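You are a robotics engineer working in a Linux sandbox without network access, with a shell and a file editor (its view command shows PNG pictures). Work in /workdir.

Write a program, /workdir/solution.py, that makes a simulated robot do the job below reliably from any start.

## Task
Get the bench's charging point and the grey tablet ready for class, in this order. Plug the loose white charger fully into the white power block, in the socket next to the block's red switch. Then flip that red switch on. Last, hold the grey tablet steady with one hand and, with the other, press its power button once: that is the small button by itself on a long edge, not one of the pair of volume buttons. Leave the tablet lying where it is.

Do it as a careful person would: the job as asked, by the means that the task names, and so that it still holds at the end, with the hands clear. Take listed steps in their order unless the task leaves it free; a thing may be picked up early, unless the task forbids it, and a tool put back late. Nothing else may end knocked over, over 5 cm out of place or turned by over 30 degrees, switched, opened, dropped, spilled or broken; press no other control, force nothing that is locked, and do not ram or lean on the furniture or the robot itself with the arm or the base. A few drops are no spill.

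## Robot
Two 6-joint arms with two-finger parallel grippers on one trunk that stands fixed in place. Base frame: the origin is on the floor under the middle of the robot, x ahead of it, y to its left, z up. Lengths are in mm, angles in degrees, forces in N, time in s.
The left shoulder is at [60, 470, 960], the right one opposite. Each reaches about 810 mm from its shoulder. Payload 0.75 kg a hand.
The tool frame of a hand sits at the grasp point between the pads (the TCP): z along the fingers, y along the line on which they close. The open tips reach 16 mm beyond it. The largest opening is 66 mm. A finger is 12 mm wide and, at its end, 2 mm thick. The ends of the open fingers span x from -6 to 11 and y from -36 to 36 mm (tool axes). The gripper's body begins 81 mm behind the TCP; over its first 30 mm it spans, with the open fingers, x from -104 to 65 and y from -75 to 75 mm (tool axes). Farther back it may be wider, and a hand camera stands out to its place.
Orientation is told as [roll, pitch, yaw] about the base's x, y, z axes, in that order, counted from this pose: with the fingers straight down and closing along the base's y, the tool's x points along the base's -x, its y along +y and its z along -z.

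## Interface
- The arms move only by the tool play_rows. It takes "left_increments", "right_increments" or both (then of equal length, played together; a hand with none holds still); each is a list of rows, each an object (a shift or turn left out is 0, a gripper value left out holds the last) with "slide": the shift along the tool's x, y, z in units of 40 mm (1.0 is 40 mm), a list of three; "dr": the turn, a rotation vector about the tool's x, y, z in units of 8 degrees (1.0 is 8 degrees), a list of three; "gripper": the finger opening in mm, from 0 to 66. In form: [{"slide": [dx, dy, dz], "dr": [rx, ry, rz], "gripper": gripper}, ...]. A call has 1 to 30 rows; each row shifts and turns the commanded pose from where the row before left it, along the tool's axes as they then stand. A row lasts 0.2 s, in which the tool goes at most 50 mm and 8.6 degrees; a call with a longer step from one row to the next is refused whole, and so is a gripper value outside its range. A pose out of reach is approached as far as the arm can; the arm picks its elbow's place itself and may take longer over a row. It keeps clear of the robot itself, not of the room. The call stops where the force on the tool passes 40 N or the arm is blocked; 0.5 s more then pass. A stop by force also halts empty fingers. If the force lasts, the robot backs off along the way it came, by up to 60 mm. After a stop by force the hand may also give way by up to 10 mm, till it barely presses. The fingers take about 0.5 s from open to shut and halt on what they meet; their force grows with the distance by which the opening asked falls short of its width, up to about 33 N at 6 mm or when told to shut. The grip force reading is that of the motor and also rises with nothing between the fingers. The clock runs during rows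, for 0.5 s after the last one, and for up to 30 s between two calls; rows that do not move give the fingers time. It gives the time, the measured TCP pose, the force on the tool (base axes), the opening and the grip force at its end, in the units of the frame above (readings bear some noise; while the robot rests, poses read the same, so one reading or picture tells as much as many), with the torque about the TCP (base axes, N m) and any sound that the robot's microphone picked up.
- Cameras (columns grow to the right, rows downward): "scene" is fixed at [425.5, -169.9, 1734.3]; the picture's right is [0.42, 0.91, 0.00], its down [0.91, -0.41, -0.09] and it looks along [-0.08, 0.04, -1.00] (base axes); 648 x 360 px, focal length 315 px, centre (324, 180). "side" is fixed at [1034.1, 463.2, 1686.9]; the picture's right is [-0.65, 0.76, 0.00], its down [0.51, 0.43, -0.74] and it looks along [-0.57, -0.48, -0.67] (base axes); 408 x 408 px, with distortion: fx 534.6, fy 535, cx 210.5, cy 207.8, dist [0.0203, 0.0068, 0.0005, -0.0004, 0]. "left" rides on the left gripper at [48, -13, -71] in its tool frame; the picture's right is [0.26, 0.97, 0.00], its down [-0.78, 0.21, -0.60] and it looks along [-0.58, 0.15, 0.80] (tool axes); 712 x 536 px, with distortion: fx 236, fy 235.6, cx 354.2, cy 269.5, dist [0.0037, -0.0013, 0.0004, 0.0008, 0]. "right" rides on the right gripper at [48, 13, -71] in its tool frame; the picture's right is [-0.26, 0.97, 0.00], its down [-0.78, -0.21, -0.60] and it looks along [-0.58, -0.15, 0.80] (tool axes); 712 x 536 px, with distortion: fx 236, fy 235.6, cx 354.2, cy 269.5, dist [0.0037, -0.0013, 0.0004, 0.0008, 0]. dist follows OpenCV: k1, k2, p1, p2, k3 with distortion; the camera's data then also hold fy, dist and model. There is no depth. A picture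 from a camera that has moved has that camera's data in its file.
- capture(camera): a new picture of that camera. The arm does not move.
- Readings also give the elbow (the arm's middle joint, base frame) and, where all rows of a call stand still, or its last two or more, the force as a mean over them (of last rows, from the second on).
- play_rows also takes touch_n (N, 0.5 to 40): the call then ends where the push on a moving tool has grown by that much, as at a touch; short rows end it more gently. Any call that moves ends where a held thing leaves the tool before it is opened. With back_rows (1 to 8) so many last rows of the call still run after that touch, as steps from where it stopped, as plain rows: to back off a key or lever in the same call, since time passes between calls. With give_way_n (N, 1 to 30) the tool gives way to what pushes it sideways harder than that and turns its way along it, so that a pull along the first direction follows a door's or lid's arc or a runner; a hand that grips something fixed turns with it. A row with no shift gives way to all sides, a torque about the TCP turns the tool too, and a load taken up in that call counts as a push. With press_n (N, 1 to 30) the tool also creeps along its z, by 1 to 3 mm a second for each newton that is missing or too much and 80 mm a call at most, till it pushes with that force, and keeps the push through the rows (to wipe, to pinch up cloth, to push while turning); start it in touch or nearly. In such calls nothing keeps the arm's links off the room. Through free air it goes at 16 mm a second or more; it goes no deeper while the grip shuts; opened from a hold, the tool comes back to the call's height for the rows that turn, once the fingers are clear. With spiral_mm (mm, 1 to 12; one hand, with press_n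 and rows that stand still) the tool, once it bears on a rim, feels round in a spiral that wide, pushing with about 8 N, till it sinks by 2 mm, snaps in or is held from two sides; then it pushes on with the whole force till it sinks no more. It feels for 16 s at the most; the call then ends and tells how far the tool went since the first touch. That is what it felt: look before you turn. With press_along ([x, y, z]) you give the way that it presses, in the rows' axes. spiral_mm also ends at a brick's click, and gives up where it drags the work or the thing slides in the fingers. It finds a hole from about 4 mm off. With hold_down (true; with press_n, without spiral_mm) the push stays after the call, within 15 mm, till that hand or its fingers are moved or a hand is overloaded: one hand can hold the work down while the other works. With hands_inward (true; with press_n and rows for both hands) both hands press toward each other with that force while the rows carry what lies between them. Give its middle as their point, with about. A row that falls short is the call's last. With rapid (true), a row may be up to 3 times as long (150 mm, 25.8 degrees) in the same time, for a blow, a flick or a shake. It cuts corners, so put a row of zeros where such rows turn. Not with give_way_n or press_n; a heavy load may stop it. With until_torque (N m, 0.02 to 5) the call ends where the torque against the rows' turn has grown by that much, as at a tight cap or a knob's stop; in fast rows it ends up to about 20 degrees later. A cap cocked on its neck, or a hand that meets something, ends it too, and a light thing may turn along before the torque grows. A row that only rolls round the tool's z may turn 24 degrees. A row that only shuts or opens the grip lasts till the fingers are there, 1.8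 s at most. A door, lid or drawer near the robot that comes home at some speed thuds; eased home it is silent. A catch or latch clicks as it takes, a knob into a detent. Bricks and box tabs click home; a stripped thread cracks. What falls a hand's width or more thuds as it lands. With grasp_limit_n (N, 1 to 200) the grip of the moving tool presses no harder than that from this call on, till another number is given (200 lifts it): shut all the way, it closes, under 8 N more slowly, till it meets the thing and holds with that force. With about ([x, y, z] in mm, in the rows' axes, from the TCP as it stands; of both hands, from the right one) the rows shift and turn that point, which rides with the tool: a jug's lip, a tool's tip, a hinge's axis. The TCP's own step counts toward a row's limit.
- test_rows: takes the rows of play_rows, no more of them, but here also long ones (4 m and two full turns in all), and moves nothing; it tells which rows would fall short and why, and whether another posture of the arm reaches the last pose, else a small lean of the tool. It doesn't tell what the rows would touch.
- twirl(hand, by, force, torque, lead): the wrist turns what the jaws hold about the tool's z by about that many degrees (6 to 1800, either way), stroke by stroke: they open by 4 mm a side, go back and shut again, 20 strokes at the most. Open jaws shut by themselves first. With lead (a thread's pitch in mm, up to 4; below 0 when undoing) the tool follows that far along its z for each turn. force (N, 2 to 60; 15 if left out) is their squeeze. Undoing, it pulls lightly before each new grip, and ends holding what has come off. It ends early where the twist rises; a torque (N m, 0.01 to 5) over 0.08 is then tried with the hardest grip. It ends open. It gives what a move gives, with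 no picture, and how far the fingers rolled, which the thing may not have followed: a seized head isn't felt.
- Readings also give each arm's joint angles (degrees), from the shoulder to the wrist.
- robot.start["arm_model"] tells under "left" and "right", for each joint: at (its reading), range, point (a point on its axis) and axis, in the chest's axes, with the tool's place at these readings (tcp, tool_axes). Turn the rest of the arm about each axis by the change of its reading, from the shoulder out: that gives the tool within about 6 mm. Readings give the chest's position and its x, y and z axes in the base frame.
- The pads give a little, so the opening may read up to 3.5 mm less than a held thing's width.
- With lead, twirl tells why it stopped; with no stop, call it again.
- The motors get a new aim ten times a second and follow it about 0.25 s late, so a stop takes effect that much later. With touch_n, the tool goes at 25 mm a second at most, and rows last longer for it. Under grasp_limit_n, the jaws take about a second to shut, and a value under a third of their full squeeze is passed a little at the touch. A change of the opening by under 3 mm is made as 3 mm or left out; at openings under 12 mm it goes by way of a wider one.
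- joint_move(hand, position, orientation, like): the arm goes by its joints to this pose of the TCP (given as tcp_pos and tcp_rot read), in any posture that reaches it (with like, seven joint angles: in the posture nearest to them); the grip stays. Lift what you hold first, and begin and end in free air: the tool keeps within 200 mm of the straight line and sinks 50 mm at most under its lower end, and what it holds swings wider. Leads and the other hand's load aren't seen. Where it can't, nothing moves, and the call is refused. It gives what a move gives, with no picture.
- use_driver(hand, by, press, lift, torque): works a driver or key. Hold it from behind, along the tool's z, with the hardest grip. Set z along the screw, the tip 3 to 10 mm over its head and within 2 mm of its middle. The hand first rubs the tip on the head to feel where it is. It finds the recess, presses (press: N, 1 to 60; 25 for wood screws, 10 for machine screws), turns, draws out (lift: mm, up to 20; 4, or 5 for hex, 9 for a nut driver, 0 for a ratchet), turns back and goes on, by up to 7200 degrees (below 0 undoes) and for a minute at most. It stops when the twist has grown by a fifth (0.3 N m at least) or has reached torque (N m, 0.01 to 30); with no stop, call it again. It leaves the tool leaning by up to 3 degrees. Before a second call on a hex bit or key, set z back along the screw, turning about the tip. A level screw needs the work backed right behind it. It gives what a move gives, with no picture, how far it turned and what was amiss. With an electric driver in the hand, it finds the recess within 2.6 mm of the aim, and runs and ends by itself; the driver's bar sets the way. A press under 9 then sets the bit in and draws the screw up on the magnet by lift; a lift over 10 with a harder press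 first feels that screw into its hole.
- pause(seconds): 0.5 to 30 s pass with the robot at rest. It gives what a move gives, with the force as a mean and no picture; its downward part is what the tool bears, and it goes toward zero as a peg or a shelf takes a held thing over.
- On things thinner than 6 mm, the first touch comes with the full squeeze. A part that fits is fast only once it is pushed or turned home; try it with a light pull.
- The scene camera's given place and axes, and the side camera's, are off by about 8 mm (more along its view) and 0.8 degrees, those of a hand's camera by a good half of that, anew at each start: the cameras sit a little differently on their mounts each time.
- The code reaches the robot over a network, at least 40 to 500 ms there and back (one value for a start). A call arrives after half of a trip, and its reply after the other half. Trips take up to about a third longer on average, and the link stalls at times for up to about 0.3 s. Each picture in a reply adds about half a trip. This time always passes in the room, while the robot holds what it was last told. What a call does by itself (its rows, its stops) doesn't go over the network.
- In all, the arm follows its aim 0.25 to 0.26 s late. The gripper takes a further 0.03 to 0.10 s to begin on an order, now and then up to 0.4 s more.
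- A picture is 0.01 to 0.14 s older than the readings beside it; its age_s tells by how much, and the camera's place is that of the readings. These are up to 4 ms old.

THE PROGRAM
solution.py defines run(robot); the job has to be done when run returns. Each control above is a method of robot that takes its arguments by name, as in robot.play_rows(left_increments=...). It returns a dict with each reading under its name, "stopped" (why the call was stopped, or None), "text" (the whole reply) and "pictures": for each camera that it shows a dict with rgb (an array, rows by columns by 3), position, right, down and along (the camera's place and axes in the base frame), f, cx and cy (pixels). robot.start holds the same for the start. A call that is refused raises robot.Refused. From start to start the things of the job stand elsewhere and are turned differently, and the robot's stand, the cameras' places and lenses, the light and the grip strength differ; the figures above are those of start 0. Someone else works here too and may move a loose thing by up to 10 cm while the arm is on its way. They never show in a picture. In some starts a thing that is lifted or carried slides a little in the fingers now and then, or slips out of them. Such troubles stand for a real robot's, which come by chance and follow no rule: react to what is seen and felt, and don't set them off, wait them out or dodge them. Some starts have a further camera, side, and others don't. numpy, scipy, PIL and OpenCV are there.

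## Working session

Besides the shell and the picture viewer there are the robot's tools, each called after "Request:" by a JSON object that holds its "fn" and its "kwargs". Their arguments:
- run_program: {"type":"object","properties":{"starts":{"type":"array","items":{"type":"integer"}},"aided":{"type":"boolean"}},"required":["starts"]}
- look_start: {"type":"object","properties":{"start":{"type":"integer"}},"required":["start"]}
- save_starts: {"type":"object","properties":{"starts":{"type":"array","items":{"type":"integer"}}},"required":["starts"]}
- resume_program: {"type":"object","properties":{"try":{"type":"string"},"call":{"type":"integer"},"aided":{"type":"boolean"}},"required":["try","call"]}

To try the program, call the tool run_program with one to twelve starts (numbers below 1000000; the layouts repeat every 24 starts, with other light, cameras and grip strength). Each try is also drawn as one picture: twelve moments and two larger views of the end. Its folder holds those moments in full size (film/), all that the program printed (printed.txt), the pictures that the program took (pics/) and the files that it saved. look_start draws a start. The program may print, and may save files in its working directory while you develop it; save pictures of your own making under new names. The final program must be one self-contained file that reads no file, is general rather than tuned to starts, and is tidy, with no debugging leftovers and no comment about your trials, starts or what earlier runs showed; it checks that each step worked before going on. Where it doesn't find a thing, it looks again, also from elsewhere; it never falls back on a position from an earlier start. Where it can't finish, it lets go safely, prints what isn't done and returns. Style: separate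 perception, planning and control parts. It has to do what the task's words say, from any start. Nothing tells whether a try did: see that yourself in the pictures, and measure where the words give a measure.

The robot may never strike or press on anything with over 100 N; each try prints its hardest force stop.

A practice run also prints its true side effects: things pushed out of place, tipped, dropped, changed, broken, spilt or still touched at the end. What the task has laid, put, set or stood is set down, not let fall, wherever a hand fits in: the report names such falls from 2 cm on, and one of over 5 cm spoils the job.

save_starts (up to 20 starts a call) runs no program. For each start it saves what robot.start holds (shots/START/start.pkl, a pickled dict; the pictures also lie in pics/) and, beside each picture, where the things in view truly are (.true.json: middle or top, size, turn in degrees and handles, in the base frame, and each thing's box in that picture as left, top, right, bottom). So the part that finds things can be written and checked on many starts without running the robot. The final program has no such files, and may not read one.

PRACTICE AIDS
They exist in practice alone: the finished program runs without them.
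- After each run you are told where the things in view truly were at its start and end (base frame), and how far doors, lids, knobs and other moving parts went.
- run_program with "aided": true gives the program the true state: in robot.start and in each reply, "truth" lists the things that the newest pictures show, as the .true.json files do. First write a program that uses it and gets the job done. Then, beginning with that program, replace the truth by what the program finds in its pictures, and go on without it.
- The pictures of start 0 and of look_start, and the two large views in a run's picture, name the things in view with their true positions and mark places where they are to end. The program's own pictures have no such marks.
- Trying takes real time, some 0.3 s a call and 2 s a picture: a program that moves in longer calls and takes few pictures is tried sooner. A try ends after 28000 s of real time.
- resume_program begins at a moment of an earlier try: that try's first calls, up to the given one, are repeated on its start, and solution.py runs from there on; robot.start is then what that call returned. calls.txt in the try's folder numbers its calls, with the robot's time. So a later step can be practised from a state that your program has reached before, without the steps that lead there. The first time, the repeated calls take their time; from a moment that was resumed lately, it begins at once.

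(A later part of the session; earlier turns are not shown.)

```bash
cd /workdir; cat src/r_job.py
```

```text
# ======================================================================================
# The job
# ======================================================================================

Kind = namedtuple("Kind", "name spot measure distance lean")
BLOCK = Kind("power block", spot_block, measure_block, 190.0, 15.0)
TABLET = Kind("grey tablet", spot_tablet, measure_tablet, 230.0, 20.0)


class Job:
    def __init__(self, robot):
        self.robot = robot
        self.right, self.left = Arm(robot, "right"), Arm(robot, "left")
        self.overview = self.block = self.charger = self.tablet = self.hold = None
        self.yaw = self.sway = 0.0

    # ---- Finding things ----

    def sightings(self, kind, arm):
        """Rough poses of a thing: from the fixed cameras, then from the hand at several places."""
        arm.park()
        cameras = [camera for camera in ("scene", "side") if camera in self.robot.start["pictures"]]
        views = [View(self.robot.capture(camera=camera)["pictures"][camera]) for camera in cameras]
        self.overview = views[0]
        for rank in zip_longest(*(kind.spot(view) for view in views)):
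            yield from rank
        side = np.sign(arm.kinematics.shoulder[1])
        for x, y in ((360, 120), (560, 260), (340, -60), (520, 60), (360, 320)):
            lookout = plan_view(arm.kinematics, np.array([x, side * y, BENCH]), 340.0)
            if lookout is not None:
                arm.travel(lookout)
                yield from kind.spot(arm.look())

    def inspect(self, kind, arm, rough, yaw=None):
        """Measure a thing from above, at or near a rough pose; gives the fit and its view, or None."""
        for _ in range(3):
            middle = rough[:3, 3]
            tool = plan_view(arm.kinematics, middle, kind.distance, yaw, kind.lean)
            if tool is None:
                return None
            arm.grip(OPEN)
            arm.travel(tool)
            view = arm.look(calibrate=True)
            near = [pose for pose in kind.spot(view) if norm(pose[:2, 3] - middle[:2]) < 150]
            fit = next(filter(None, (kind.measure(view, pose) for pose in near[:2] + [rough])), None)
            rough = fit.pose if fit else near[0] if near else rough
            if norm(rough[:2, 3] - middle[:2]) < (45 if fit else 20):
                return fit and (fit, view)
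        return None

    def find(self, kind, arm, *guesses):
        """Find a thing, first where it is thought to be, and measure it from near by."""
        tried = []
        for rough in chain(guesses, self.sightings(kind, arm)):
            if rough is not None and sum(norm(rough[:2, 3] - spot) < 40 for spot in tried) < 2:
                tried.append(rough[:2, 3])
                found = self.inspect(kind, arm, rough)
                if found:
                    return found[0]
        raise Trouble(f"the {kind.name} was not found")

    # ---- Plugging in ----

    def plug_in(self):
        arm = self.right
        self.left.park()
        self.block = levelled(arm.learn(self.find(BLOCK, arm), BENCH + BLOCK_HEIGHT))
        # The lead has to leave toward the middle of the bench, or it would double back under the charger.
        self.yaw = 90.0 * np.sign(place(inv(self.block), arm.kinematics.shoulder)[1])
        for _ in range(10):
            try:
                if self.pick_charger(arm) and self.insert_charger(arm):
                    return
            except Slipped:
                print("The charger slipped in the fingers; taking it anew.")
                if self.hold is not None:
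                    self.charger, self.hold = arm.pose @ self.hold, None
        raise Trouble("the charger would not go in")

    def find_charger(self, arm):
        """Once the hand has been at the charger, it may lie in any way, also on the block."""
        fallen = self.charger is not None

        def spot(view):
            return [pose for pose in spot_charger(view) if block_distance(self.block, pose[:3, 3]) > 10]

        def measure(view, rough):
            on_block = block_distance(self.block, np.r_[rough[:2, 3], BENCH + BLOCK_HEIGHT / 2]) == 0
            return measure_charger(view, rough, BENCH + BLOCK_HEIGHT * on_block, fallen)

        guesses = [self.charger]
        if fallen and block_distance(self.block, self.charger[:3, 3]) < 120:
            guesses += [self.block @ frame(x * X) for x in (0, 45, -45, 90, -90)]
        self.settle_charger(arm, self.find(Kind("charger", spot, measure, 190.0, 10.0), arm, *guesses), learn=True)

    def settle_charger(self, arm, fit, learn):
        """Take in where the resting charger is seen; where it stands on the bench, the arm can learn from it."""
        learn = learn and fit.pose[2, 2] > 0.98 and abs(underside(fit.pose) - BENCH) < 15
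        self.charger = aligned(arm.learn(fit, BENCH - PIN_TIPS[2]) if learn else fit.pose, Z, 8.0)

    def pick_charger(self, arm):
        """Take the standing charger; false where it has moved, or lay so that it had to be put down anew."""
        self.find_charger(arm)
        grasp = plan_grasp(arm.kinematics, self.block, self.charger) if self.charger[2, 2] > 0.95 else None
        rest = None
        if grasp is None:
            plan = plan_righting(arm.kinematics, self.block, self.charger, self.free_spots(), self.yaw)
            if plan is None:
                raise Trouble("the charger is out of reach")
            grasp, rest = plan
        note('grasp',grasp[:3,1],grasp[:3,2],self.charger[:3,3],'up',self.charger[2,:3],round(heading(self.charger[:3,0])),'rest',rest is not None and (rest[:3,3],rest[2,:3]),arm.offsets.values,self.robot.truth.get('charger')) #D
        if not self.approach_charger(arm, grasp):
            return False
        self.lift_charger(arm)
        if rest is not None:
            self.put_charger_down(arm, rest)
            self.let_go(arm)
        return rest is None

    def approach_charger(self, arm, grasp):
        """Steer the open fingers round the charger by sight; false where it is no longer there."""
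        arm.travel(backed(self.charger @ grasp, 65, 15), BENCH + 165)
        for distance, doubt in [(25, [7, 7, 5, 1.5, 1.5, 4]), (0, [3, 3, 3, 1, 1, 2])] + [(0, [2, 2, 2, 1, 1, 1.5])] * 3:
            fit = fit_model(arm.look(), charger_model, self.charger, own_doubt(self.charger, doubt))
            note('  approach',round(fit.support,2),fit.seen,step_between(self.charger,fit.pose),step_between(fit.pose @ grasp, arm.pose)) #D
            if fit.support < (0.6 if distance else 0.45):
                arm.move(backed(arm.pose, 40, 20), stride=15.0)
                return False
            self.settle_charger(arm, fit, learn=distance > 0)
            miss = step_between(self.charger @ grasp, arm.pose)
            if abs(miss[1]) < 1.2 and norm(miss[:3]) < 3.5:
                break
            arm.move(backed(self.charger @ grasp, distance), stride=12.0, within=4.0 if distance else 1.5)
        return True

    def lift_charger(self, arm):
        """Shut the fingers round the charger and raise it a little; it is put back where it slides far."""
        self.hold = inv(arm.pose) @ self.charger
        arm.grip(0)
        say(arm,'shut') #D
        arm.move(shifted(arm.pose, 25 * Z), stride=12.0)
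        self.track_charger(arm, arm.look(), [2, 0.7, 2, 0.5, 2, 0.5])
        raised = (arm.pose @ self.hold)[2, 3] - self.charger[2, 3]
        if place(inv(self.hold), PADS)[2] > CHARGER_HALF[2] - 10:
            arm.move(shifted(arm.pose, -raised * Z), stride=8.0)
            self.let_go(arm)
            raise Slipped("the charger hangs by its edge")

    def track_charger(self, arm, view, doubt=(1, 0.7, 1, 0.5, 1, 0.5)):
        """Measure how the charger lies between the fingers."""
        if arm.opening < 20:
            raise Slipped("the charger left the fingers")
        prior = arm.pose @ squared(self.hold)
        steady = fit_model(view, charger_model, prior, doubt)
        slid = fit_model(view, charger_model, shifted(prior, -6 * Z), [8, 0.7, 11, 0.5, 10, 0.5])
        fit = slid if slid.support > steady.support + 0.08 else steady
        note('  hold',round(steady.support,2),round(slid.support,2),step_between(prior,fit.pose),inv(inv(arm.pose)@fit.pose)[:3]@np.r_[PADS,1],step_between(levelled(fit.pose),fit.pose)[3:],self.robot.truth.get('charger',{}).get('tilt')) #D
        if fit.support > 0.4:
            self.hold = inv(arm.pose) @ fit.pose

    def grasp_will_do(self, arm):
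        """The hand has to lean well over for its camera to see the pins, and to reach a far socket."""
        sway, best = (plan_sway(arm.kinematics, self.block, self.yaw, tool) for tool in (inv(self.hold), side_grasp()))
        distance, angle = gap(inv(self.hold), side_grasp())
        return sway is not None and sway < (best or 0) + 2.5 and distance < 20 and angle < 23

    def free_spots(self):
        return free_spots(self.overview, self.block)

    def put_charger_down(self, arm, rest):
        """Lower the held charger into a resting pose and loosen the fingers, which still keep it from tipping."""
        arm.travel(shifted(rest @ inv(self.hold), 30 * Z), BENCH + 130, within=5.0)
        for height in (8, -3):
            self.track_charger(arm, arm.look())
            arm.move(shifted(rest @ inv(self.hold), height * Z), stride=5.0, within=2.0 if height > 0 else None)
            say(arm,'rest') #D
        note('  stands',(arm.pose @ self.hold)[:3,3],step_between(rest,arm.pose @ self.hold)) #D
        self.charger, self.hold = aligned(arm.pose @ self.hold, Z), None
        arm.grip(arm.opening + 10)

    def stand_charger(self, arm):
        rest = plan_rest(arm.kinematics, self.free_spots(), self.yaw, inv(self.hold))
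        if rest is None:
            raise Trouble("there is no place to stand the charger")
        self.put_charger_down(arm, rest)

    def shift_grasp(self, arm):
        self.stand_charger(arm)
        arm.move(*pivoting(arm.pose, self.charger @ side_grasp(), PADS), within=2.5)
        self.lift_charger(arm)

    def let_go(self, arm):
        self.hold = None
        arm.grip(OPEN)
        arm.move(backed(arm.pose, 45, 10), stride=12.0)

    def over_socket(self, arm, height):
        """The tool's pose that has the held charger's pins this high above the holes."""
        self.sway = plan_sway(arm.kinematics, self.block, self.yaw, inv(self.hold), self.sway)
        if self.sway is None:
            raise Trouble("the socket is out of reach")
        return shifted(entry_pose(self.block, self.yaw, self.sway) @ inv(self.hold), height * self.block[:3, 2])

    def sight_socket(self, arm, doubt=(2.5, 2.5, 2.5, 1, 1, 1)):
        """Measure the held charger and the block in one picture; gives the pins' tips and the twist."""
        view = arm.look()
        self.track_charger(arm, view)
        charger = arm.pose @ self.hold
        view.blockers.append(charger_solid(charger))
        fit = fit_model(view, block_model(), self.block, doubt)
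        if fit.support > 0.55:
            self.block = fit.pose
        entry = entry_pose(self.block, self.yaw, self.sway)
        note('  socket',round(fit.support,2),fit.seen,place(inv(self.block) @ charger, PIN_TIPS),step_between(entry, charger)[3:],self.sway,arm.joints[1:3]) #D
        return place(inv(self.block) @ charger, PIN_TIPS), gap(entry, charger)[1]

    def carry_charger(self, arm):
        """Bring the held charger over the socket."""
        for _ in range(2):
            if not self.grasp_will_do(arm):
                self.shift_grasp(arm)
        self.sway = 0.0
        above = self.over_socket(arm, 38)
        arm.rise(above[2, 3])
        arm.reach(above, stride=25.0, within=8.0)
        self.sight_socket(arm, [8, 8, 8, 2, 2, 3])

    def enter_holes(self, arm):
        """Steer the pins into the holes by sight and feel; false where they stand on the plate."""
        arm.move(self.over_socket(arm, 14), stride=8.0, within=3.0)
        allowance = np.zeros(3)
        for attempt in range(5):
            for _ in range(5):
                tips, twist = self.sight_socket(arm)
                if norm(tips[:2] - allowance[:2]) < 1.0 and 1.5 < tips[2] < 7 and twist < 1.8:
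                    break
                arm.move(shifted(self.over_socket(arm, 4), self.block[:3, :3] @ allowance), stride=8.0, within=1.2)
            arm.follow(arm.path_through([shifted(self.over_socket(arm, -5), self.block[:3, :3] @ allowance)], 3.0))
            say(arm,'down') #D
            tips, _ = self.sight_socket(arm)
            note(self.robot.truth.get('charger')) #D
            # Pins that stand on the plate are at its height, which settles their distance from the camera.
            ray = tips - place(inv(self.block) @ arm.pose, arm.mount[:3, 3])
            miss = tips - ray * np.clip(tips[2], -2.5, 0) / ray[2]
            note('  miss',miss,allowance) #D
            if norm(miss[:2]) > 2.0 and tips[2] > -4.5 and attempt < 2:
                allowance[:2] = np.clip(allowance[:2] - 0.7 * miss[:2], -4, 4)
                arm.move(shifted(arm.pose, 6 * Z), stride=6.0)
                continue
            arm.bear_down(12.0, 2.0, wrist=0.3, spiral_mm=4.0)
            say(arm,'press') #D
            tips, _ = self.sight_socket(arm)
            note(self.robot.truth.get('charger')) #D
            if "snap" in arm.heard or (tips[2] < -4.5 and norm(tips[:2]) < 8):
                return True
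            arm.move(shifted(arm.pose, 8 * Z), stride=6.0)
        return False

    def insert_charger(self, arm):
        """Carry the held charger to the socket and push it home; false where it has to be taken anew."""
        self.carry_charger(arm)
        arm.heard = []
        if not self.enter_holes(arm):
            self.stand_charger(arm)
            self.let_go(arm)
            return False
        if self.sway == 0:
            arm.push_until_snap([])
        self.let_go(arm)
        viewpoint, proud = arm.pose, self.charger_stands_proud(arm)
        for _ in range(3):
            if "snap" in arm.heard:
                break
            self.push_home(arm, proud)
            arm.grip(OPEN)
            arm.travel(viewpoint, BENCH + 160)
            proud = self.charger_stands_proud(arm)
        if proud > (4.0 if "snap" in arm.heard else 1.0):
            raise Trouble("the charger did not go fully in")
        return True

    def charger_stands_proud(self, arm):
        """How far the charger in the socket is from being fully in."""
        view, seat = arm.look(), frame(SEATED_HEIGHT * Z, turn(Z, self.yaw))
        charger = fit_model(view, charger_model, self.block @ shifted(seat, 2 * Z), [2, 2, 4, 3, 2, 1])
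        view.blockers.append(charger_solid(charger.pose))
        block = fit_model(view, block_model(), self.block, [2.5, 2.5, 2.5, 1, 1, 1])
        if block.support > 0.55:
            self.block = block.pose
        note('  proud',round(charger.support,2),round(block.support,2),step_between(self.block@seat,charger.pose),self.robot.truth.get('charger')) #D
        return place(inv(self.block), charger.pose[:3, 3])[2] - SEATED_HEIGHT

    def push_home(self, arm, proud):
        """Push the charger down from its top with the shut fingertips."""
        top = place(self.block, (SEATED_HEIGHT + CHARGER_HALF[2] + max(proud, 0)) * Z)
        tool = plan_poke(arm.kinematics, top, TIP_LOWER, heading(top - arm.kinematics.shoulder), 25.0)
        arm.rise(BENCH + 160)
        arm.grip(0)
        arm.travel(shifted(tool, 12 * Z), BENCH + 160, within=2.0)
        arm.follow(arm.path_through([shifted(tool, -2 * Z)], 5.0))
        say(arm,'ontop') #D
        arm.push_until_snap(np.array([[-4, 0, 0], [8, 0, 0], [-4, -6, 0], [0, 12, 0]]) @ self.block[:3, :3].T)
        arm.rise(BENCH + 160)

    # ---- Switching on ----

    def switch_on(self):
        arm = self.right
        end = ROCKER_PIVOT + turn(Y, -ROCKER_TILT) @ (ROCKER_HALF * [1, 0, 1] - 5 * X)
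        for _ in range(2):
            spot = place(self.block, end)
            tool = plan_poke(arm.kinematics, spot, TIP_LOWER, heading(spot - arm.kinematics.shoulder), 15.0)
            if tool is None:
                raise Trouble("the switch is out of reach")
            arm.rise(BENCH + 150)
            arm.grip(0)
            for height, doubt in ((45, 7), (18, 3)):
                arm.travel(with_point_at(tool[:3, :3], TIP_LOWER, place(self.block, end) + height * Z),
                           BENCH + (150 if height > 20 else 0), within=3.0)
                fit = fit_model(arm.look(), rocker_model(-ROCKER_TILT), self.block, [doubt] * 3 + [1, 1, 1.5])
                note('  rocker',round(fit.support,2),fit.seen,step_between(self.block,fit.pose)) #D
                if fit.support > 0.7:
                    self.block = fit.pose
            start = with_point_at(tool[:3, :3], TIP_LOWER, place(self.block, end) + 6 * Z)
            for depth in (13, 19, 26, 34):
                arm.move(start, stride=8.0, within=2.0)
                heard = arm.tap(start, -(6 + depth) * Z, 6.0, dwell=3)
                say(arm,'tap%d'%depth) #D
                if heard:
                    break
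            if self.switch_is_on(arm):
                return
        raise Trouble("the switch did not flip")

    def switch_is_on(self, arm):
        """Look at the rocker from the side."""
        arm.rise(BENCH + 150)
        arm.grip(OPEN)
        tool = plan_view(arm.kinematics, place(self.block, -30 * X), 150.0, heading(self.block[:3, 1]), 30.0)
        arm.travel(tool, BENCH + 150)
        view = arm.look()
        view.blockers.append(charger_solid(self.block @ frame(SEATED_HEIGHT * Z, turn(Z, 90))))
        rough = max((fit_model(view, block_model(tilt), self.block, [6, 6, 6, 1.5, 1.5, 2])
                     for tilt in (-ROCKER_TILT, ROCKER_TILT)), key=lambda fit: fit.support)
        off, on = (fit_model(view, rocker_model(tilt), rough.pose, [1, 1, 1, 0.5, 0.5, 0.5]).support
                   for tilt in (-ROCKER_TILT, ROCKER_TILT))
        note('  switch',round(rough.support,2),off,on,self.robot.truth.get('power block switch',{}).get('now')) #D
        self.block = rough.pose
        return on > off

    # ---- Pressing the power button ----

    def press_power(self):
        was_lit = None
        for _ in range(4):
            presser, holder, button = self.find_button()
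            lit = screen_is_lit(presser.look(), self.tablet)
            was_lit = lit if was_lit is None else was_lit
            if lit != was_lit:
                return
            presser.park()
            held = self.hold_tablet(holder, button)
            if held is not None and self.press_button(presser, holder, button,
                                                      lambda: screen_is_lit(holder.look(), held) != was_lit):
                return
            self.clear_hands()
        raise Trouble("the power button was not pressed")

    def find_button(self):
        """Find the tablet and its power button; gives the arm on the button's side, the other arm and its place."""
        for presser, holder in ((self.right, self.left), (self.left, self.right)) * 2:
            fit = self.find(TABLET, presser, self.tablet)
            self.tablet = levelled(presser.learn(fit, BENCH + TABLET_HEIGHT))
            if place(inv(self.tablet), presser.kinematics.shoulder)[1] > 0:
                self.tablet = self.tablet @ frame(rotation=turn(Z, 180))
            for distance, lean in ((170.0, 30.0), (210.0, 35.0)):
                edge = place(self.tablet, -TABLET_HALF[1] * Y)
                tool = plan_view(presser.kinematics, edge, distance, heading(self.tablet[:3, 1]), lean)
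                if tool is not None:
                    presser.travel(tool)
                    view = presser.look()
                    fit = measure_tablet(view, self.tablet)
                    button = fit and find_power_button(view, fit.pose)
                    note('  button',fit and (round(fit.support,2),fit.seen,step_between(self.tablet,fit.pose)),button) #D
                    if button is not None:
                        self.tablet = levelled(presser.learn(fit, BENCH + TABLET_HEIGHT))
                        return presser, holder, button
            presser.park()
        raise Trouble("the power button was not found")

    def hold_tablet(self, arm, button):
        """Hold the tablet down across from the button; gives its pose as this arm sees it, or None."""
        found = self.inspect(TABLET, arm, self.tablet, heading(-self.tablet[:3, 1]))
        if not found:
            return None
        tablet = levelled(arm.learn(found[0], BENCH + TABLET_HEIGHT))
        if tablet[:3, 0] @ self.tablet[:3, 0] < 0:
            tablet = tablet @ frame(rotation=turn(Z, 180))
        tool = plan_poke(arm.kinematics, place(tablet, [0.45 * button, 57.0, 0.0]), TIP_LOWER,
                         heading(-tablet[:3, 1]), 40.0, swings=range(-45, 46, 15), sways=(0,))
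        if tool is None:
            raise Trouble("the tablet is out of reach")
        tool = inv(tablet) @ tool
        arm.reach(shifted(tablet @ tool, 45 * Z), within=5.0)
        fit = fit_model(arm.look(), tablet_model, tablet, [4, 4, 4, 1, 1, 1.5])
        note('  holdfit',round(fit.support,2),fit.seen,step_between(tablet,fit.pose),arm.offsets.values,heading(-tool[:3,0]),np.degrees(np.arccos(-tool[2,2]))) #D
        if fit.support < 0.6:
            return None
        tablet = levelled(arm.learn(fit, BENCH + TABLET_HEIGHT))
        tool = tablet @ tool
        arm.grip(36.0)
        arm.move(shifted(tool, 12 * Z), stride=12.0, within=2.5)
        arm.follow(arm.path_through([shifted(tool, 2 * Z)], 4.0))
        say(arm,'touch'+str(arm.pose[:3,3]-tool[:3,3])) #D
        stopped = arm.bear_down(13.0, 3.0, hold_down=True)
        say(arm,'hold'+str(arm.pose[:3,3]-tool[:3,3])) #D
        return tipped(tablet) if not stopped and abs(arm.pose[2, 3] - tool[2, 3] + 2) < 6 else None

    def sight_button(self, arm, holder, button, guesses, doubt):
        """Measure the held tablet and its button, starting from some guesses; false where it is not seen."""
        view = arm.look()
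        view.blockers += finger_solids(holder.pose, holder.opening)
        fit = max((fit_model(view, together(tablet_model, button_model(button)), guess, doubt) for guess in guesses),
                  key=lambda fit: fit.support)
        note('  near',round(fit.support,2),fit.seen,step_between(self.tablet,fit.pose),np.degrees(fit.pose[2,:2]),fit.spread,self.robot.truth.get('grey tablet power button',{}).get('centre')) #D
        if fit.support > 0.6:
            self.tablet = fit.pose
        return fit.support > 0.6

    def line_up(self, arm, press, height):
        """Bring the fingertips to rest where their stroke will meet the button; gives its length, or None.

        They always come from above, as the shoulder sticks in small moves.
        """
        allowance = np.zeros(3)
        for _ in range(10):
            start = self.tablet @ shifted(press.tool, allowance + height * Z - 8 * press.way)
            arm.move(shifted(start, 12 * Z), stride=12.0)
            arm.move(start, stride=4.0)
            arm.relax()
            off = place(inv(self.tablet) @ arm.pose, TIP_UPPER) - place(press.tool, TIP_UPPER) - height * Z
            miss = off - off[1] * press.way
            note('  line',off,miss) #D
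            if abs(miss[2]) < 0.9 and abs(miss[0]) < 3.0 and off[1] < -3:
                return -off[1]
            allowance -= 0.25 * (off + 8 * press.way)
        return None

    def press_button(self, arm, holder, button, answered):
        """Tap the held tablet's button unless the screen has answered; false where it still has not."""
        lying, self.tablet = self.tablet, tipped(self.tablet)
        lookout = plan_poke(arm.kinematics, place(self.tablet, [button + 5, -TABLET_HALF[1] - 7, 34]), TIP_UPPER,
                            heading(self.tablet[:3, 1]) - 10, 24.0, (0, -10, -20), other_hand=holder.pose)
        if lookout is None:
            raise Trouble("the power button is out of reach")
        arm.travel(backed(lookout, 35, 20), within=10.0)
        if not self.sight_button(arm, holder, button, [self.tablet, tipped(lying, 2.0), lying], [7, 7, 5, 2, 2, 3]):
            return False
        arm.move(self.tablet @ inv(tipped(lying)) @ lookout, stride=20.0, within=6.0)
        self.sight_button(arm, holder, button, [self.tablet], [2.5, 2.5, 2.5, 1, 1, 1])
        press = plan_press(arm.kinematics, self.tablet, button, holder.pose)
        if press is None:
            raise Trouble("the power button is out of reach")
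        arm.grip(0)
        for height in (0.0, 1.0, -1.0, 1.8, -1.8):
            distance = self.line_up(arm, press, height)
            if distance is None or answered():
                break
            arm.heard,holder.heard=[],[]; before=place(inv(self.tablet)@arm.pose,TIP_UPPER)+distance*press.way #D
            arm.jab(press.turns, plan_jab(distance))
            note('TAP',before.round(1),round(place(inv(self.tablet)@arm.pose,TIP_UPPER)[2],1),answered(),arm.heard+holder.heard) #D
            if answered():
                break
        arm.move(backed(arm.pose, 20, 45), stride=15.0)
        arm.grip(OPEN)
        return answered()

    # ---- Ending ----

    def clear_hands(self):
        """Set down what is still held, and take both hands away from the things."""
        if self.hold is not None:
            with suppress(Slipped):
                self.put_charger_down(self.right, self.charger)
            self.let_go(self.right)
        for arm in (self.left, self.right):
            arm.rise(BENCH + 100)
        for arm in (self.left, self.right):
            arm.park()


def run(robot):
    job = Job(robot)
    steps = [("plug the charger in", job.plug_in), ("switch the power block on", job.switch_on),
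             ("press the tablet's power button", job.press_power)]
    try:
        while steps:
            steps[0][1]()
            steps.pop(0)
    except (Trouble, robot.Refused) as trouble:
        print(f"Stopped: {trouble}. Not done: {'; '.join(name for name, _ in steps)}.")
    try:
        job.clear_hands()
    except (Trouble, robot.Refused) as trouble:
        print(f"Stopped: {trouble}. Not done: take the hands clear.")
```

```bash
cd /workdir; cat dev/e34.py; echo ------; cat dev/rec.py; echo ------; cat dev/e5.py; echo ------; cat dev/t53.py; echo -----; cat dev/rb.sh dev/brief.sh; cat dev/show.py; cat dev/ends.py; ls runs | tail -30
```

```text
def run(robot):
    robot=Rec(robot); job=Job(robot); arm=job.right; rng=np.random.default_rng(int(abs(arm.joints[0])*100))
    try:
        job.left.park(); job.block=levelled(arm.learn(job.find(BLOCK,arm),BENCH+BLOCK_HEIGHT)); job.yaw=90.
        drops=0
        for _ in range(16):
            try:
                if not job.pick_charger(arm): continue
                note('HELD',robot.n,arm.reply['clock'])
                if drops==len(PLACES): break
                if PLACES[drops]=='block':
                    job.carry_charger(arm); arm.move(shifted(arm.pose,np.r_[rng.uniform(-30,10),rng.uniform(-10,25),rng.uniform(-10,5)]))
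                else:
                    tool=with_point_at(turn(X,rng.uniform(-20,20))@hand_axes(rng.uniform(-60,90),rng.uniform(0,40)),PADS,np.array([rng.uniform(300,450),rng.uniform(-200,-60),835.]))
                    arm.travel(tool)
                drops+=1; job.charger,job.hold=arm.pose@job.hold,None; arm.grip(OPEN); robot.pause(seconds=1); robot.capture(camera='scene')
                note('DROP',job.charger[:3,3],robot.truth.get('charger'))
            except Slipped as e:
                note('SLIPPED',e)
                if job.hold is not None: job.charger,job.hold=arm.pose@job.hold,None
        job.clear_hands()
    except Trouble as t: print('TROUBLE',t)
    finally: dump()
PLACES=['bench','bench','bench','block']
_look=Arm.look
def _l(self,*a,**k):
    v=_look(self,*a,**k); tag('look',hand=self.hand,pose=v.pose,tool=self.pose,opening=self.opening); return v
Arm.look=_l
_fit=fit_model
def fit_model(view,model,prior,sigma,*a,**k):
    f=_fit(view,model,prior,sigma,*a,**k); tag('fit',model=model.__qualname__.split('.')[0],prior=prior,sigma=sigma,fit=tuple(f),view=view.pose); return f
------

import pickle as _pk, time as _tm
np.set_printoptions(precision=2,suppress=True,linewidth=200)
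LOG=[]; _NOTES=[]
def note(*a):
    _NOTES.append(' '.join(str(x) for x in a)); open('notes.txt','a').write(_NOTES[-1]+'\n')
class Rec:
    def __init__(s,r): s._r=r; s.truth={}; s.n=0; s.start=r.start; s.Refused=r.Refused; LOG.append(('start',r.start))
    def __getattr__(s,n):
        def f(**k):
            o=getattr(s._r,n)(**k); o['args']=k; LOG.append((n,o)); s.n=len(LOG)-1
            if o.get('truth'): s.truth={**getattr(s,'truth',{}),**{t['name']:t for t in o['truth'][::-1]}}
            return o
        return f
def dump():
    for n,o in LOG:
        for p in o.get('pictures',{}).values():
            if not isinstance(p['rgb'],bytes): p['rgb']=cv2.imencode('.webp',np.ascontiguousarray(p['rgb'][...,::-1]),[cv2.IMWRITE_WEBP_QUALITY,101])[1].tobytes()
    _pk.dump(LOG,open('log.pkl','wb'))
def tag(name,**k): LOG.append(('tag',dict(name=name,**k)))
def say(arm,t=''):
    o=arm.reply; extra=[l for l in o['text'].split('\n') if not l.startswith(('left','right','chest','clock'))]
    note(len([1 for n,_ in LOG if n not in('tag','start')]),t,'t',o['clock'],arm.pose[:3,3],'q',arm.joints.round(1),'F',arm.force,'w',arm.opening,o[arm.hand+'_gripper_force'],extra or '')

_follow=Arm.follow
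def _f(self,path,**k):
    q0,s0=self.joints.copy(),self.slack.copy(); r=_follow(self,path,**k); tag('follow',hand=self.hand,q0=q0,s0=s0,goal=path[-1],q=self.joints.copy(),slack=self.slack.copy(),n=len(path),k=k); return r
Arm.follow=_f
------

_run=run
def run(robot):
    robot=Rec(robot)
    try: _run(robot)
    except Trouble as t: note('TROUBLE',t); print('TROUBLE',t)
    finally: dump()
_look=Arm.look
def _l(self,*a,**k):
    v=_look(self,*a,**k); tag('look',hand=self.hand,pose=v.pose,tool=self.pose,opening=self.opening); return v
Arm.look=_l
_fit=fit_model
def fit_model(view,model,prior,sigma,*a,**k):
    f=_fit(view,model,prior,sigma,*a,**k); tag('fit',model=model.__qualname__.split('.')[0],prior=prior,sigma=sigma,fit=tuple(f),view=view.pose); return f
------
from lib import *
import time
L=getlog('063_start129'); st=L[0][1]; kin=Kinematics(st,'right')
rng=np.random.default_rng(int(sys.argv[1])); names=['stand','narrow','broad','obroad','top']; W=[STANDING,ON_NARROW,ON_BROAD,ON_OTHER_BROAD,ON_TOP]
def nm(c): return names[int(np.argmax([w[2]@c[2,:3] for w in W]))]
for k in range(int(sys.argv[2])):
    sx,sy=[(627,-285),(577,-235),(627,-235),(627,-185),(577,-285)][rng.integers(5)]; block=frame([sx,sy,756.])
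    p=np.array([rng.uniform(235,600),rng.uniform(-300,60),705.]) if k%4 else np.array([sx+rng.uniform(-90,100),sy+rng.uniform(-25,25),756.])
    if k==0: p=np.array([245.,-240,705])
    if p[2]<710 and block_distance(block,p+20*Z)<30: continue
    c=resting(W[rng.integers(5)],p,rng.uniform(0,360)); out=[]; t=time.time()
    if k==0: c=resting(ON_NARROW,p,-168+180*int(sys.argv[1]))
    c0=c; spot=[(0,q) for q in place(block,list(product((-230,-260,-290),(-15,10,35,60),[-51])))]
    for step in range(4):
        if c[2,2]>.9 and plan_grasp(kin,block,c) is not None: out.append('OK'); break
        r=plan_righting(kin,block,c,spot,90.)
        if r is None: out.append('FAIL'); break
        c=r[1]; out.append(nm(c)+'%d'%heading(c[:3,0] if abs(c[2,0])<.5 else c[:3,1]))
    print(nm(c0),p.round(),(p-block[:3,3]).round()[:2],round(heading(-c0[:3,2])),out,round(time.time()-t,1),flush=True)
-----
#!/bin/bash
for d in /workdir/runs/$1*; do echo "== $(basename $d)"; grep -E "^(grasp|HELD|DROP|SLIP|  stands)|approach 0\.[0-5]" $d/notes.txt | sed -E "s/'name': 'charger', //; s/'size': \[[^]]*\], //; s/array//g; s/'centre'://; s/'foot_top_z':.*//; s/\[ ?0\. +[^]]*\] \{/{/; s/  +/ /g" | cut -c1-200; done
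#!/bin/bash
# brief.sh run-prefix pattern
for d in /workdir/runs/$1*; do echo "== $(basename $d)"; grep -E "$2" $d/notes.txt | sed -E "s/'name': 'charger', //; s/'size': \[[^]]*\], //; s/np.float64//g; s/ q \[[^]]*\]//; s/  +/ /g; s/'stops so far[^']*',? ?//; s/; the commanded pose is now the measured one//; s/\(the readings are from after the stop\)//; s/stopped in row [0-9]+ \([a-z]+ hand\): //" | cut -c1-${3:-190}; done
"""show.py run idx... : overlay of the fits made on each hand picture"""
import sys; sys.path.insert(0,'/workdir/dev')
from lib import *
def looks(run):
    L=getlog(run); out=[]; last=None
    for n,o in L:
        if n=='capture': last=o
        elif n=='tag' and o['name']=='look':
            p=dict(last['pictures'][o['hand']]); 
            if isinstance(p['rgb'],bytes): p['rgb']=cv2.imdecode(np.frombuffer(p['rgb'],np.uint8),1)[...,::-1].copy()
            v=View(p,o['pose'],finger_solids(o['tool'],o['opening'])); out.append(dict(view=v,tool=o['tool'],opening=o['opening'],fits=[],reply=last,hand=o['hand']))
        elif n=='tag' and o['name']=='fit' and out: out[-1]['fits'].append(o)
    return out
MODELS=dict(charger_model=charger_model,block_model=block_model(),tablet_model=tablet_model,rocker_model=rocker_model(-12))
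if __name__=='__main__':
    LK=looks(sys.argv[1])
    if len(sys.argv)==2:
        for i,l in enumerate(LK): print(i,l['hand'],l['opening'],[(f['model'][:4],round(f['fit'][1],2)) for f in l['fits']])
        sys.exit()
    ims=[]
    for i in map(int,sys.argv[2:]):
        l=LK[i]; im=l['view'].rgb.copy(); 
        best={}
        for f in l['fits']:
            if f['model'] in MODELS and (f['model'] not in best or f['fit'][1]>best[f['model']]['fit'][1]): best[f['model']]=f
        for f in best.values(): draw(l['view'],MODELS[f['model']],f['fit'][0],im)
        ims.append(label(im,f"{i} {[(m[:4],round(f['fit'][1],2)) for m,f in best.items()]}"))
    grid(ims,2 if len(ims)>1 else 1)
"""ends.py prefix : last film frame and last hand picture of each run"""
from show import *
import os
ims=[]
for d in sorted(sum((glob.glob('/workdir/runs/'+a+'*') for a in sys.argv[1:] if a[0]!='-'),[])):
    f=sorted(glob.glob(d+'/film/*.png'))[-1]; im=cv2.imread(f)[...,::-1]; im=cv2.resize(im,(432,240),interpolation=cv2.INTER_AREA)
    if '-h' in sys.argv:
        l=looks(os.path.basename(d))[-1]; im=np.vstack([im,cv2.resize(l['view'].rgb,(432,325),interpolation=cv2.INTER_AREA)])
    ims.append(label(np.ascontiguousarray(im),os.path.basename(d)))
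grid(ims,3)
054_start109
055_start109
056_start109
057_start109
058_start107
059_start110
059_start111
059_start112
059_start113
059_start114
059_start115
059_start116
059_start117
060_start109
061_start115
062_start117
063_start118
063_start119
063_start120
063_start121
063_start122
063_start123
063_start124
063_start125
063_start126
063_start127
063_start128
063_start129
064_start113
064_start114
```

```bash
cd /workdir/dev; python3 ends.py 063; ./rb.sh 064 | cut -c1-175 | head -90
```

```text
== 064_start113
grasp [-0. -1. 0.] [-0.64 0. -0.77] [371.55 -38.15 744.49] up [0. 0. 1.] -42 rest False { [362.0, -39.0, 736.0], 'yaw': -40.0, 'tilt': 0, 
HELD 56 35.8
DROP [ 335.68 -191.82 845.35] { [364.0, -274.0, 720.0], 'yaw': -46.0, 'tilt': 90, 
grasp [1. 0. 0.] [ 0. -0.71 -0.71] [ 364.49 -282.14 721.41] up [ 0. 1. -0.] -48 rest (([ 403.13, -177.6 , 746. ]), ([0., 0., 1.])) { [364.0, -274.0, 720.0], 'yaw': -46.0, 'til
SLIPPED the held thing left the fingers
grasp [-1. 0. 0.] [ 0. -0.99 -0.11] [ 395.47 -315.4 721.66] up [0.13 0.99 0.11] -8 rest (([ 403.13, -177.6 , 720. ]), ([0., 1., 0.])) { [391.0, -303.0, 720.0], 'yaw': -5.0, 't
 stands [ 406.25 -176.14 721. ] [ 1.47 1. 3.12 -0.8 0.3 0.41]
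grasp [-1. 0. 0.] [ 0. -1. 0.] [ 408.63 -173.94 720.9 ] up [ 0. 1. -0.] 90 rest (([ 403.13, -177.6 , 720. ]), ([0., 1., 0.])) { [392.0, -172.0, 720.0], 'yaw': 92.0, 'tilt': 90
SLIPPED the held thing left the fingers
grasp [-1. 0. 0.] [ 0. 0.71 -0.71] [ 368.12 -212.22 721.84] up [ 0. -1. -0.] -178 rest (([ 403.13, -177.6 , 746. ]), ([0., 0., 1.])) { [360.0, -202.0, 720.0], 'yaw': 5.0, 'til
 stands [ 405.75 -176.82 745.4 ] [ 2.66 -0.63 -0.6 0.07 -0.29 0.02]
grasp [1. 0. 0.] [ 0. -1. 0.] [ 417.27 -138.79 723.02] up [ 0. 1. -0.] 143 rest (([ 403.13, -177.6 , 720. ]), ([0., 1., 0.])) { [403.0, -144.0, 724.0], 'yaw': 144.0, 'tilt': 9
 stands [ 405.77 -175.88 721.57] [ 1.72 1.57 2.64 -0.67 0.11 0.39]
grasp [-1. 0. 0.] [ 0. -1. -0.] [ 408.57 -175.03 720.2 ] up [-0. 1. 0.] 88 rest (([ 403.13, -177.6 , 720. ]), ([0., 1., 0.])) { [392.0, -172.0, 720.0], 'yaw': 89.0, 'tilt': 90
 stands [ 407.31 -174.34 721.41] [ 3.26 1.41 4.18 -0.95 0.2 0.63]
grasp [-1. 0. 0.] [ 0. -1. -0.] [ 410.33 -171.87 720.54] up [-0. 1. 0.] 92 rest (([ 403.13, -177.6 , 720. ]), ([0., 1., 0.])) { [393.0, -170.0, 720.0], 'yaw': 92.0, 'tilt': 90
SLIPPED the held thing left the fingers
grasp [-1. 0. 0.] [ 0. -1. 0.] [ 406.65 -172.97 720.64] up [-0. 1. -0.] 88 rest (([ 403.13, -177.6 , 720. ]), ([0., 1., 0.])) { [390.0, -171.0, 720.0], 'yaw': 88.0, 'tilt': 90
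 stands [ 403.48 -175.95 719.32] [ 1.65 -0.68 0.35 -0.29 -0.07 -0.03]
grasp [-1. 0. 0.] [ 0. -1. -0.] [ 405.03 -174.7 720.04] up [-0. 1. 0.] 90 rest (([ 403.13, -177.6 , 720. ]), ([0., 1., 0.])) { [388.0, -173.0, 720.0], 'yaw': 91.0, 'tilt': 90,
 stands [ 402.35 -177.66 719.09] [-0.05 -0.91 -0.78 0.11 -0.25 0.2 ]
grasp [-1. 0. 0.] [ 0. -1. 0.] [ 404.1 -176.64 720.45] up [ 0. 1. -0.] 90 rest (([ 403.13, -177.6 , 720. ]), ([0., 1., 0.])) { [387.0, -174.0, 720.0], 'yaw': 91.0, 'tilt': 90,
 stands [ 403.75 -176.94 719.2 ] [ 0.67 -0.8 0.62 -0.34 -0.28 0.12]
grasp [-1. 0. 0.] [ 0. -1. 0.] [ 405.55 -175.71 720.39] up [ 0. 1. -0.] 91 rest (([ 403.13, -177.6 , 720. ]), ([0., 1., 0.])) { [389.0, -174.0, 720.0], 'yaw': 91.0, 'tilt': 90
 stands [ 403.49 -176.64 720.68] [0.96 0.68 0.36 0.01 0.01 0.32]
grasp [-1. 0. 0.] [ 0. -1. 0.] [ 405.71 -175.66 720.22] up [ 0. 1. -0.] 91 rest (([ 403.13, -177.6 , 720. ]), ([0., 1., 0.])) { [389.0, -174.0, 720.0], 'yaw': 92.0, 'tilt': 90
 stands [ 404.22 -177.43 718.88] [ 0.17 -1.12 1.09 0.05 0.31 -0.04]
grasp [-1. 0. 0.] [ 0. -1. 0.] [ 406.4 -176.07 719.76] up [-0. 1. -0.] 91 rest (([ 403.13, -177.6 , 720. ]), ([0., 1., 0.])) { [389.0, -174.0, 720.0], 'yaw': 92.0, 'tilt': 90,
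SLIPPED the held thing left the fingers
grasp [-1. 0. 0.] [ 0. -0.98 -0.18] [ 366.59 -203.86 719.48] up [0.08 0.98 0.18] 18 rest (([ 403.13, -177.6 , 720. ]), ([0., 1., 0.])) { [354.0, -195.0, 720.0], 'yaw': 20.0, '
 stands [ 403.97 -176.77 722.3 ] [ 0.83 2.3 0.84 -0.14 -0.18 0.33]
grasp [-1. 0. 0.] [ 0. -1. -0.] [ 406.73 -175.47 720.21] up [-0. 1. 0.] 90 rest (([ 403.13, -177.6 , 720. ]), ([0., 1., 0.])) { [389.0, -173.0, 720.0], 'yaw': 91.0, 'tilt': 90
 stands [ 404.48 -177.5 718.96] [ 0.11 -1.04 1.34 -0.13 0.16 -0.1 ]
== 064_start114
grasp [-0. -1. 0.] [-0.64 0. -0.77] [311.48 -75.24 743.53] up [0. 0. 1.] -3 rest False { [306.0, -75.0, 736.0], 'yaw': -6.0, 'tilt': 0, 
HELD 47 31.4
DROP [ 333.69 -121.52 848.8 ] { [388.0, -188.0, 727.0], 'yaw': 10.0, 'tilt': 90, 
grasp [ 0. -1. 0.] [-0.71 0. 0.71] [ 404.92 -188.5 727.28] up [ 1. -0. -0.] 0 rest (([ 348.02, -189.13, 727. ]), ([ 0., 0., -1.])) { [388.0, -188.0, 727.0], 'yaw': 10.0, 'tilt
 stands [ 349.05 -184.91 729.22] [ 4.22 1.03 -2.22 -0.49 0.55 -0.34]
grasp [ 0. -1. 0.] [0.71 0. 0.71] [ 348.96 -184.69 726.93] up [-0. 0. -1.] -89 rest (([ 348.02, -189.13, 727. ]), ([-1., 0., 0.])) { [341.0, -184.0, 736.0], 'yaw': -90.0, 'til
 stands [ 352.64 -187.24 727.84] [-0.84 -4.62 1.89 0.16 -0.5 -0.9 ]
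grasp [0. 1. 0.] [-0.71 0. -0.71] [ 350.14 -192.21 732.34] up [ 1. -0. -0.] 177 rest (([ 348.02, -189.13, 746. ]), ([0., 0., 1.])) { [344.0, -200.0, 727.0], 'yaw': 127.0, 'til
 stands [ 347.81 -188.69 745.44] [ 0.44 0.21 -0.56 -0.24 -0.07 -0.31]
grasp [-1. 0. 0.] [ 0. 0.71 -0.71] [ 347.23 -175.44 722.07] up [ 0. -1. -0.] 10 rest (([ 348.02, -189.13, 746. ]), ([0., 0., 1.])) { [341.0, -182.0, 722.0], 'yaw': -168.0, 'ti
 approach 0.54 154 [-0.95 -2.74 -5.97 0.64 0.25 -0.12] [-7.01 -0.31 -2.86 0.35 0.45 -0.47]
 approach 0.53 159 [-1.92 -4.63 -0.36 -0.11 4.59 -0.48] [-3.32 -0.88 2.9 2.87 0.14 -3.54]
 stands [ 350.8 -186.42 746.93] [ 3.76 0.95 0.93 0.53 -0.82 -0.24]
grasp [-1. 0. 0.] [ 0. -1. -0.] [ 373.92 -153.13 723.23] up [0. 1. 0.] 117 rest (([ 348.02, -189.13, 720. ]), ([0., 1., 0.])) { [359.0, -156.0, 724.0], 'yaw': 117.0, 'tilt': 9
 stands [ 349.09 -185.57 720.35] [ 3.56 0.35 1.07 -0.77 -0.09 0.47]
grasp [-0.98 -0. 0.21] [-0.15 -0.71 -0.69] [ 349.27 -185.19 719.81] up [-0. 1. 0.] 90 rest (([ 348.02, -189.13, 746. ]), ([0., 0., 1.])) { [332.0, -184.0, 720.0], 'yaw': 89.0,
 stands [ 349.38 -188.48 747.17] [ 1.5 -0.12 1.17 -0.09 -0.29 0.17]
grasp [-0.98 -0. -0.21] [ 0.15 -0.71 -0.69] [ 379.89 -229.58 720.18] up [ 0. 1. -0.] 43 rest (([ 348.02, -189.13, 746. ]), ([0., 0., 1.])) { [367.0, -223.0, 720.0], 'yaw': 40.
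 stands [ 349.12 -187.89 746.77] [-0.33 -1.62 0.77 -0.71 -0.16 -0.21]
grasp [-1. 0. 0.] [ 0. 0.71 -0.71] [ 337.07 -198.59 723.5 ] up [-0. -1. 0.] -169 rest (([ 348.02, -189.13, 746. ]), ([0., 0., 1.])) { [329.0, -188.0, 720.0], 'yaw': -169.0, 't
 stands [ 350.82 -186.41 747.72] [ 3.78 0.96 1.72 0.3 -0.82 -0.28]
grasp [-1. 0. 0.] [ 0. -0.71 -0.71] [ 325.27 -149.78 718.88] up [0. 1. 0.] 177 rest (([ 348.02, -189.13, 746. ]), ([0., 0., 1.])) { [316.0, -158.0, 720.0], 'yaw': -3.0, 'tilt'
 stands [ 351.32 -187.16 747.22] [-1.87 -3.36 1.22 -1.01 0.27 0.22]
grasp [1. 0. 0.] [ 0. -1. -0.] [ 357.65 -167.83 722.55] up [-0. 1. 0.] 137 rest (([ 348.02, -189.13, 720. ]), ([0., 1., 0.])) { [344.0, -174.0, 723.0], 'yaw': -44.0, 'tilt': 8
 stands [ 349.45 -187.39 721.15] [ 1.74 1.15 1.43 -0.37 0.41 0.26]
grasp [-0.98 -0. 0.21] [-0.15 -0.71 -0.69] [ 349.08 -187.18 721.7 ] up [0. 1. 0.] 90 rest (([ 348.02, -189.13, 746. ]), ([0., 0., 1.])) { [332.0, -186.0, 722.0], 'yaw': -91.0,
 stands [ 348.77 -188.52 746.76] [ 0.95 0.15 0.76 -0.13 -0.45 0.29]
grasp [-1. 0. 0.] [ 0. 1. -0.] [ 363.78 -204.16 720.05] up [-0. -1. 0.] -119 rest (([ 348.02, -189.13, 720. ]), ([ 0., -1., 0.])) { [349.0, -199.0, 720.0], 'yaw': -120.0, 'til
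 stands [ 349.91 -188.07 720.52] [-0.02 -0.52 -2.16 -0.7 0.07 -0.24]
grasp [1. 0. 0.] [ 0. 0.71 -0.71] [ 349.23 -188.23 720.34] up [ 0. -1. 0.] 118 rest (([ 348.02, -189.13, 746. ]), ([0., 0., 1.])) { [349.0, -183.0, 720.0], 'yaw': 117.0, 'tilt
 stands [ 351.69 -186.22 746.6 ] [-3.67 -2.91 0.6 -0.17 0.68 0.22]
grasp [-1. 0. 0.] [ 0. -1. 0.] [ 331.03 -216.6 721.28] up [-0. 1. -0.] -52 rest (([ 348.02, -189.13, 720. ]), ([0., 1., 0.])) { [330.0, -210.0, 720.0], 'yaw': 127.0, 'tilt': 9
 stands [ 349.26 -187.83 719.31] [ 1.3 -0.69 1.24 -0.42 -0.12 0.47]
grasp [-1. 0. 0.] [ 0. -0.71 -0.71] [ 349.18 -188.3 719.31] up [-0. 1. 0.] 89 rest (([ 348.02, -189.13, 746. ]), ([0., 0., 1.])) { [332.0, -187.0, 720.0], 'yaw': -93.0, 'tilt'
 stands [ 351.27 -187.31 746.76] [-1.91 -3.2 0.76 -0.51 0.05 -0.42]
```

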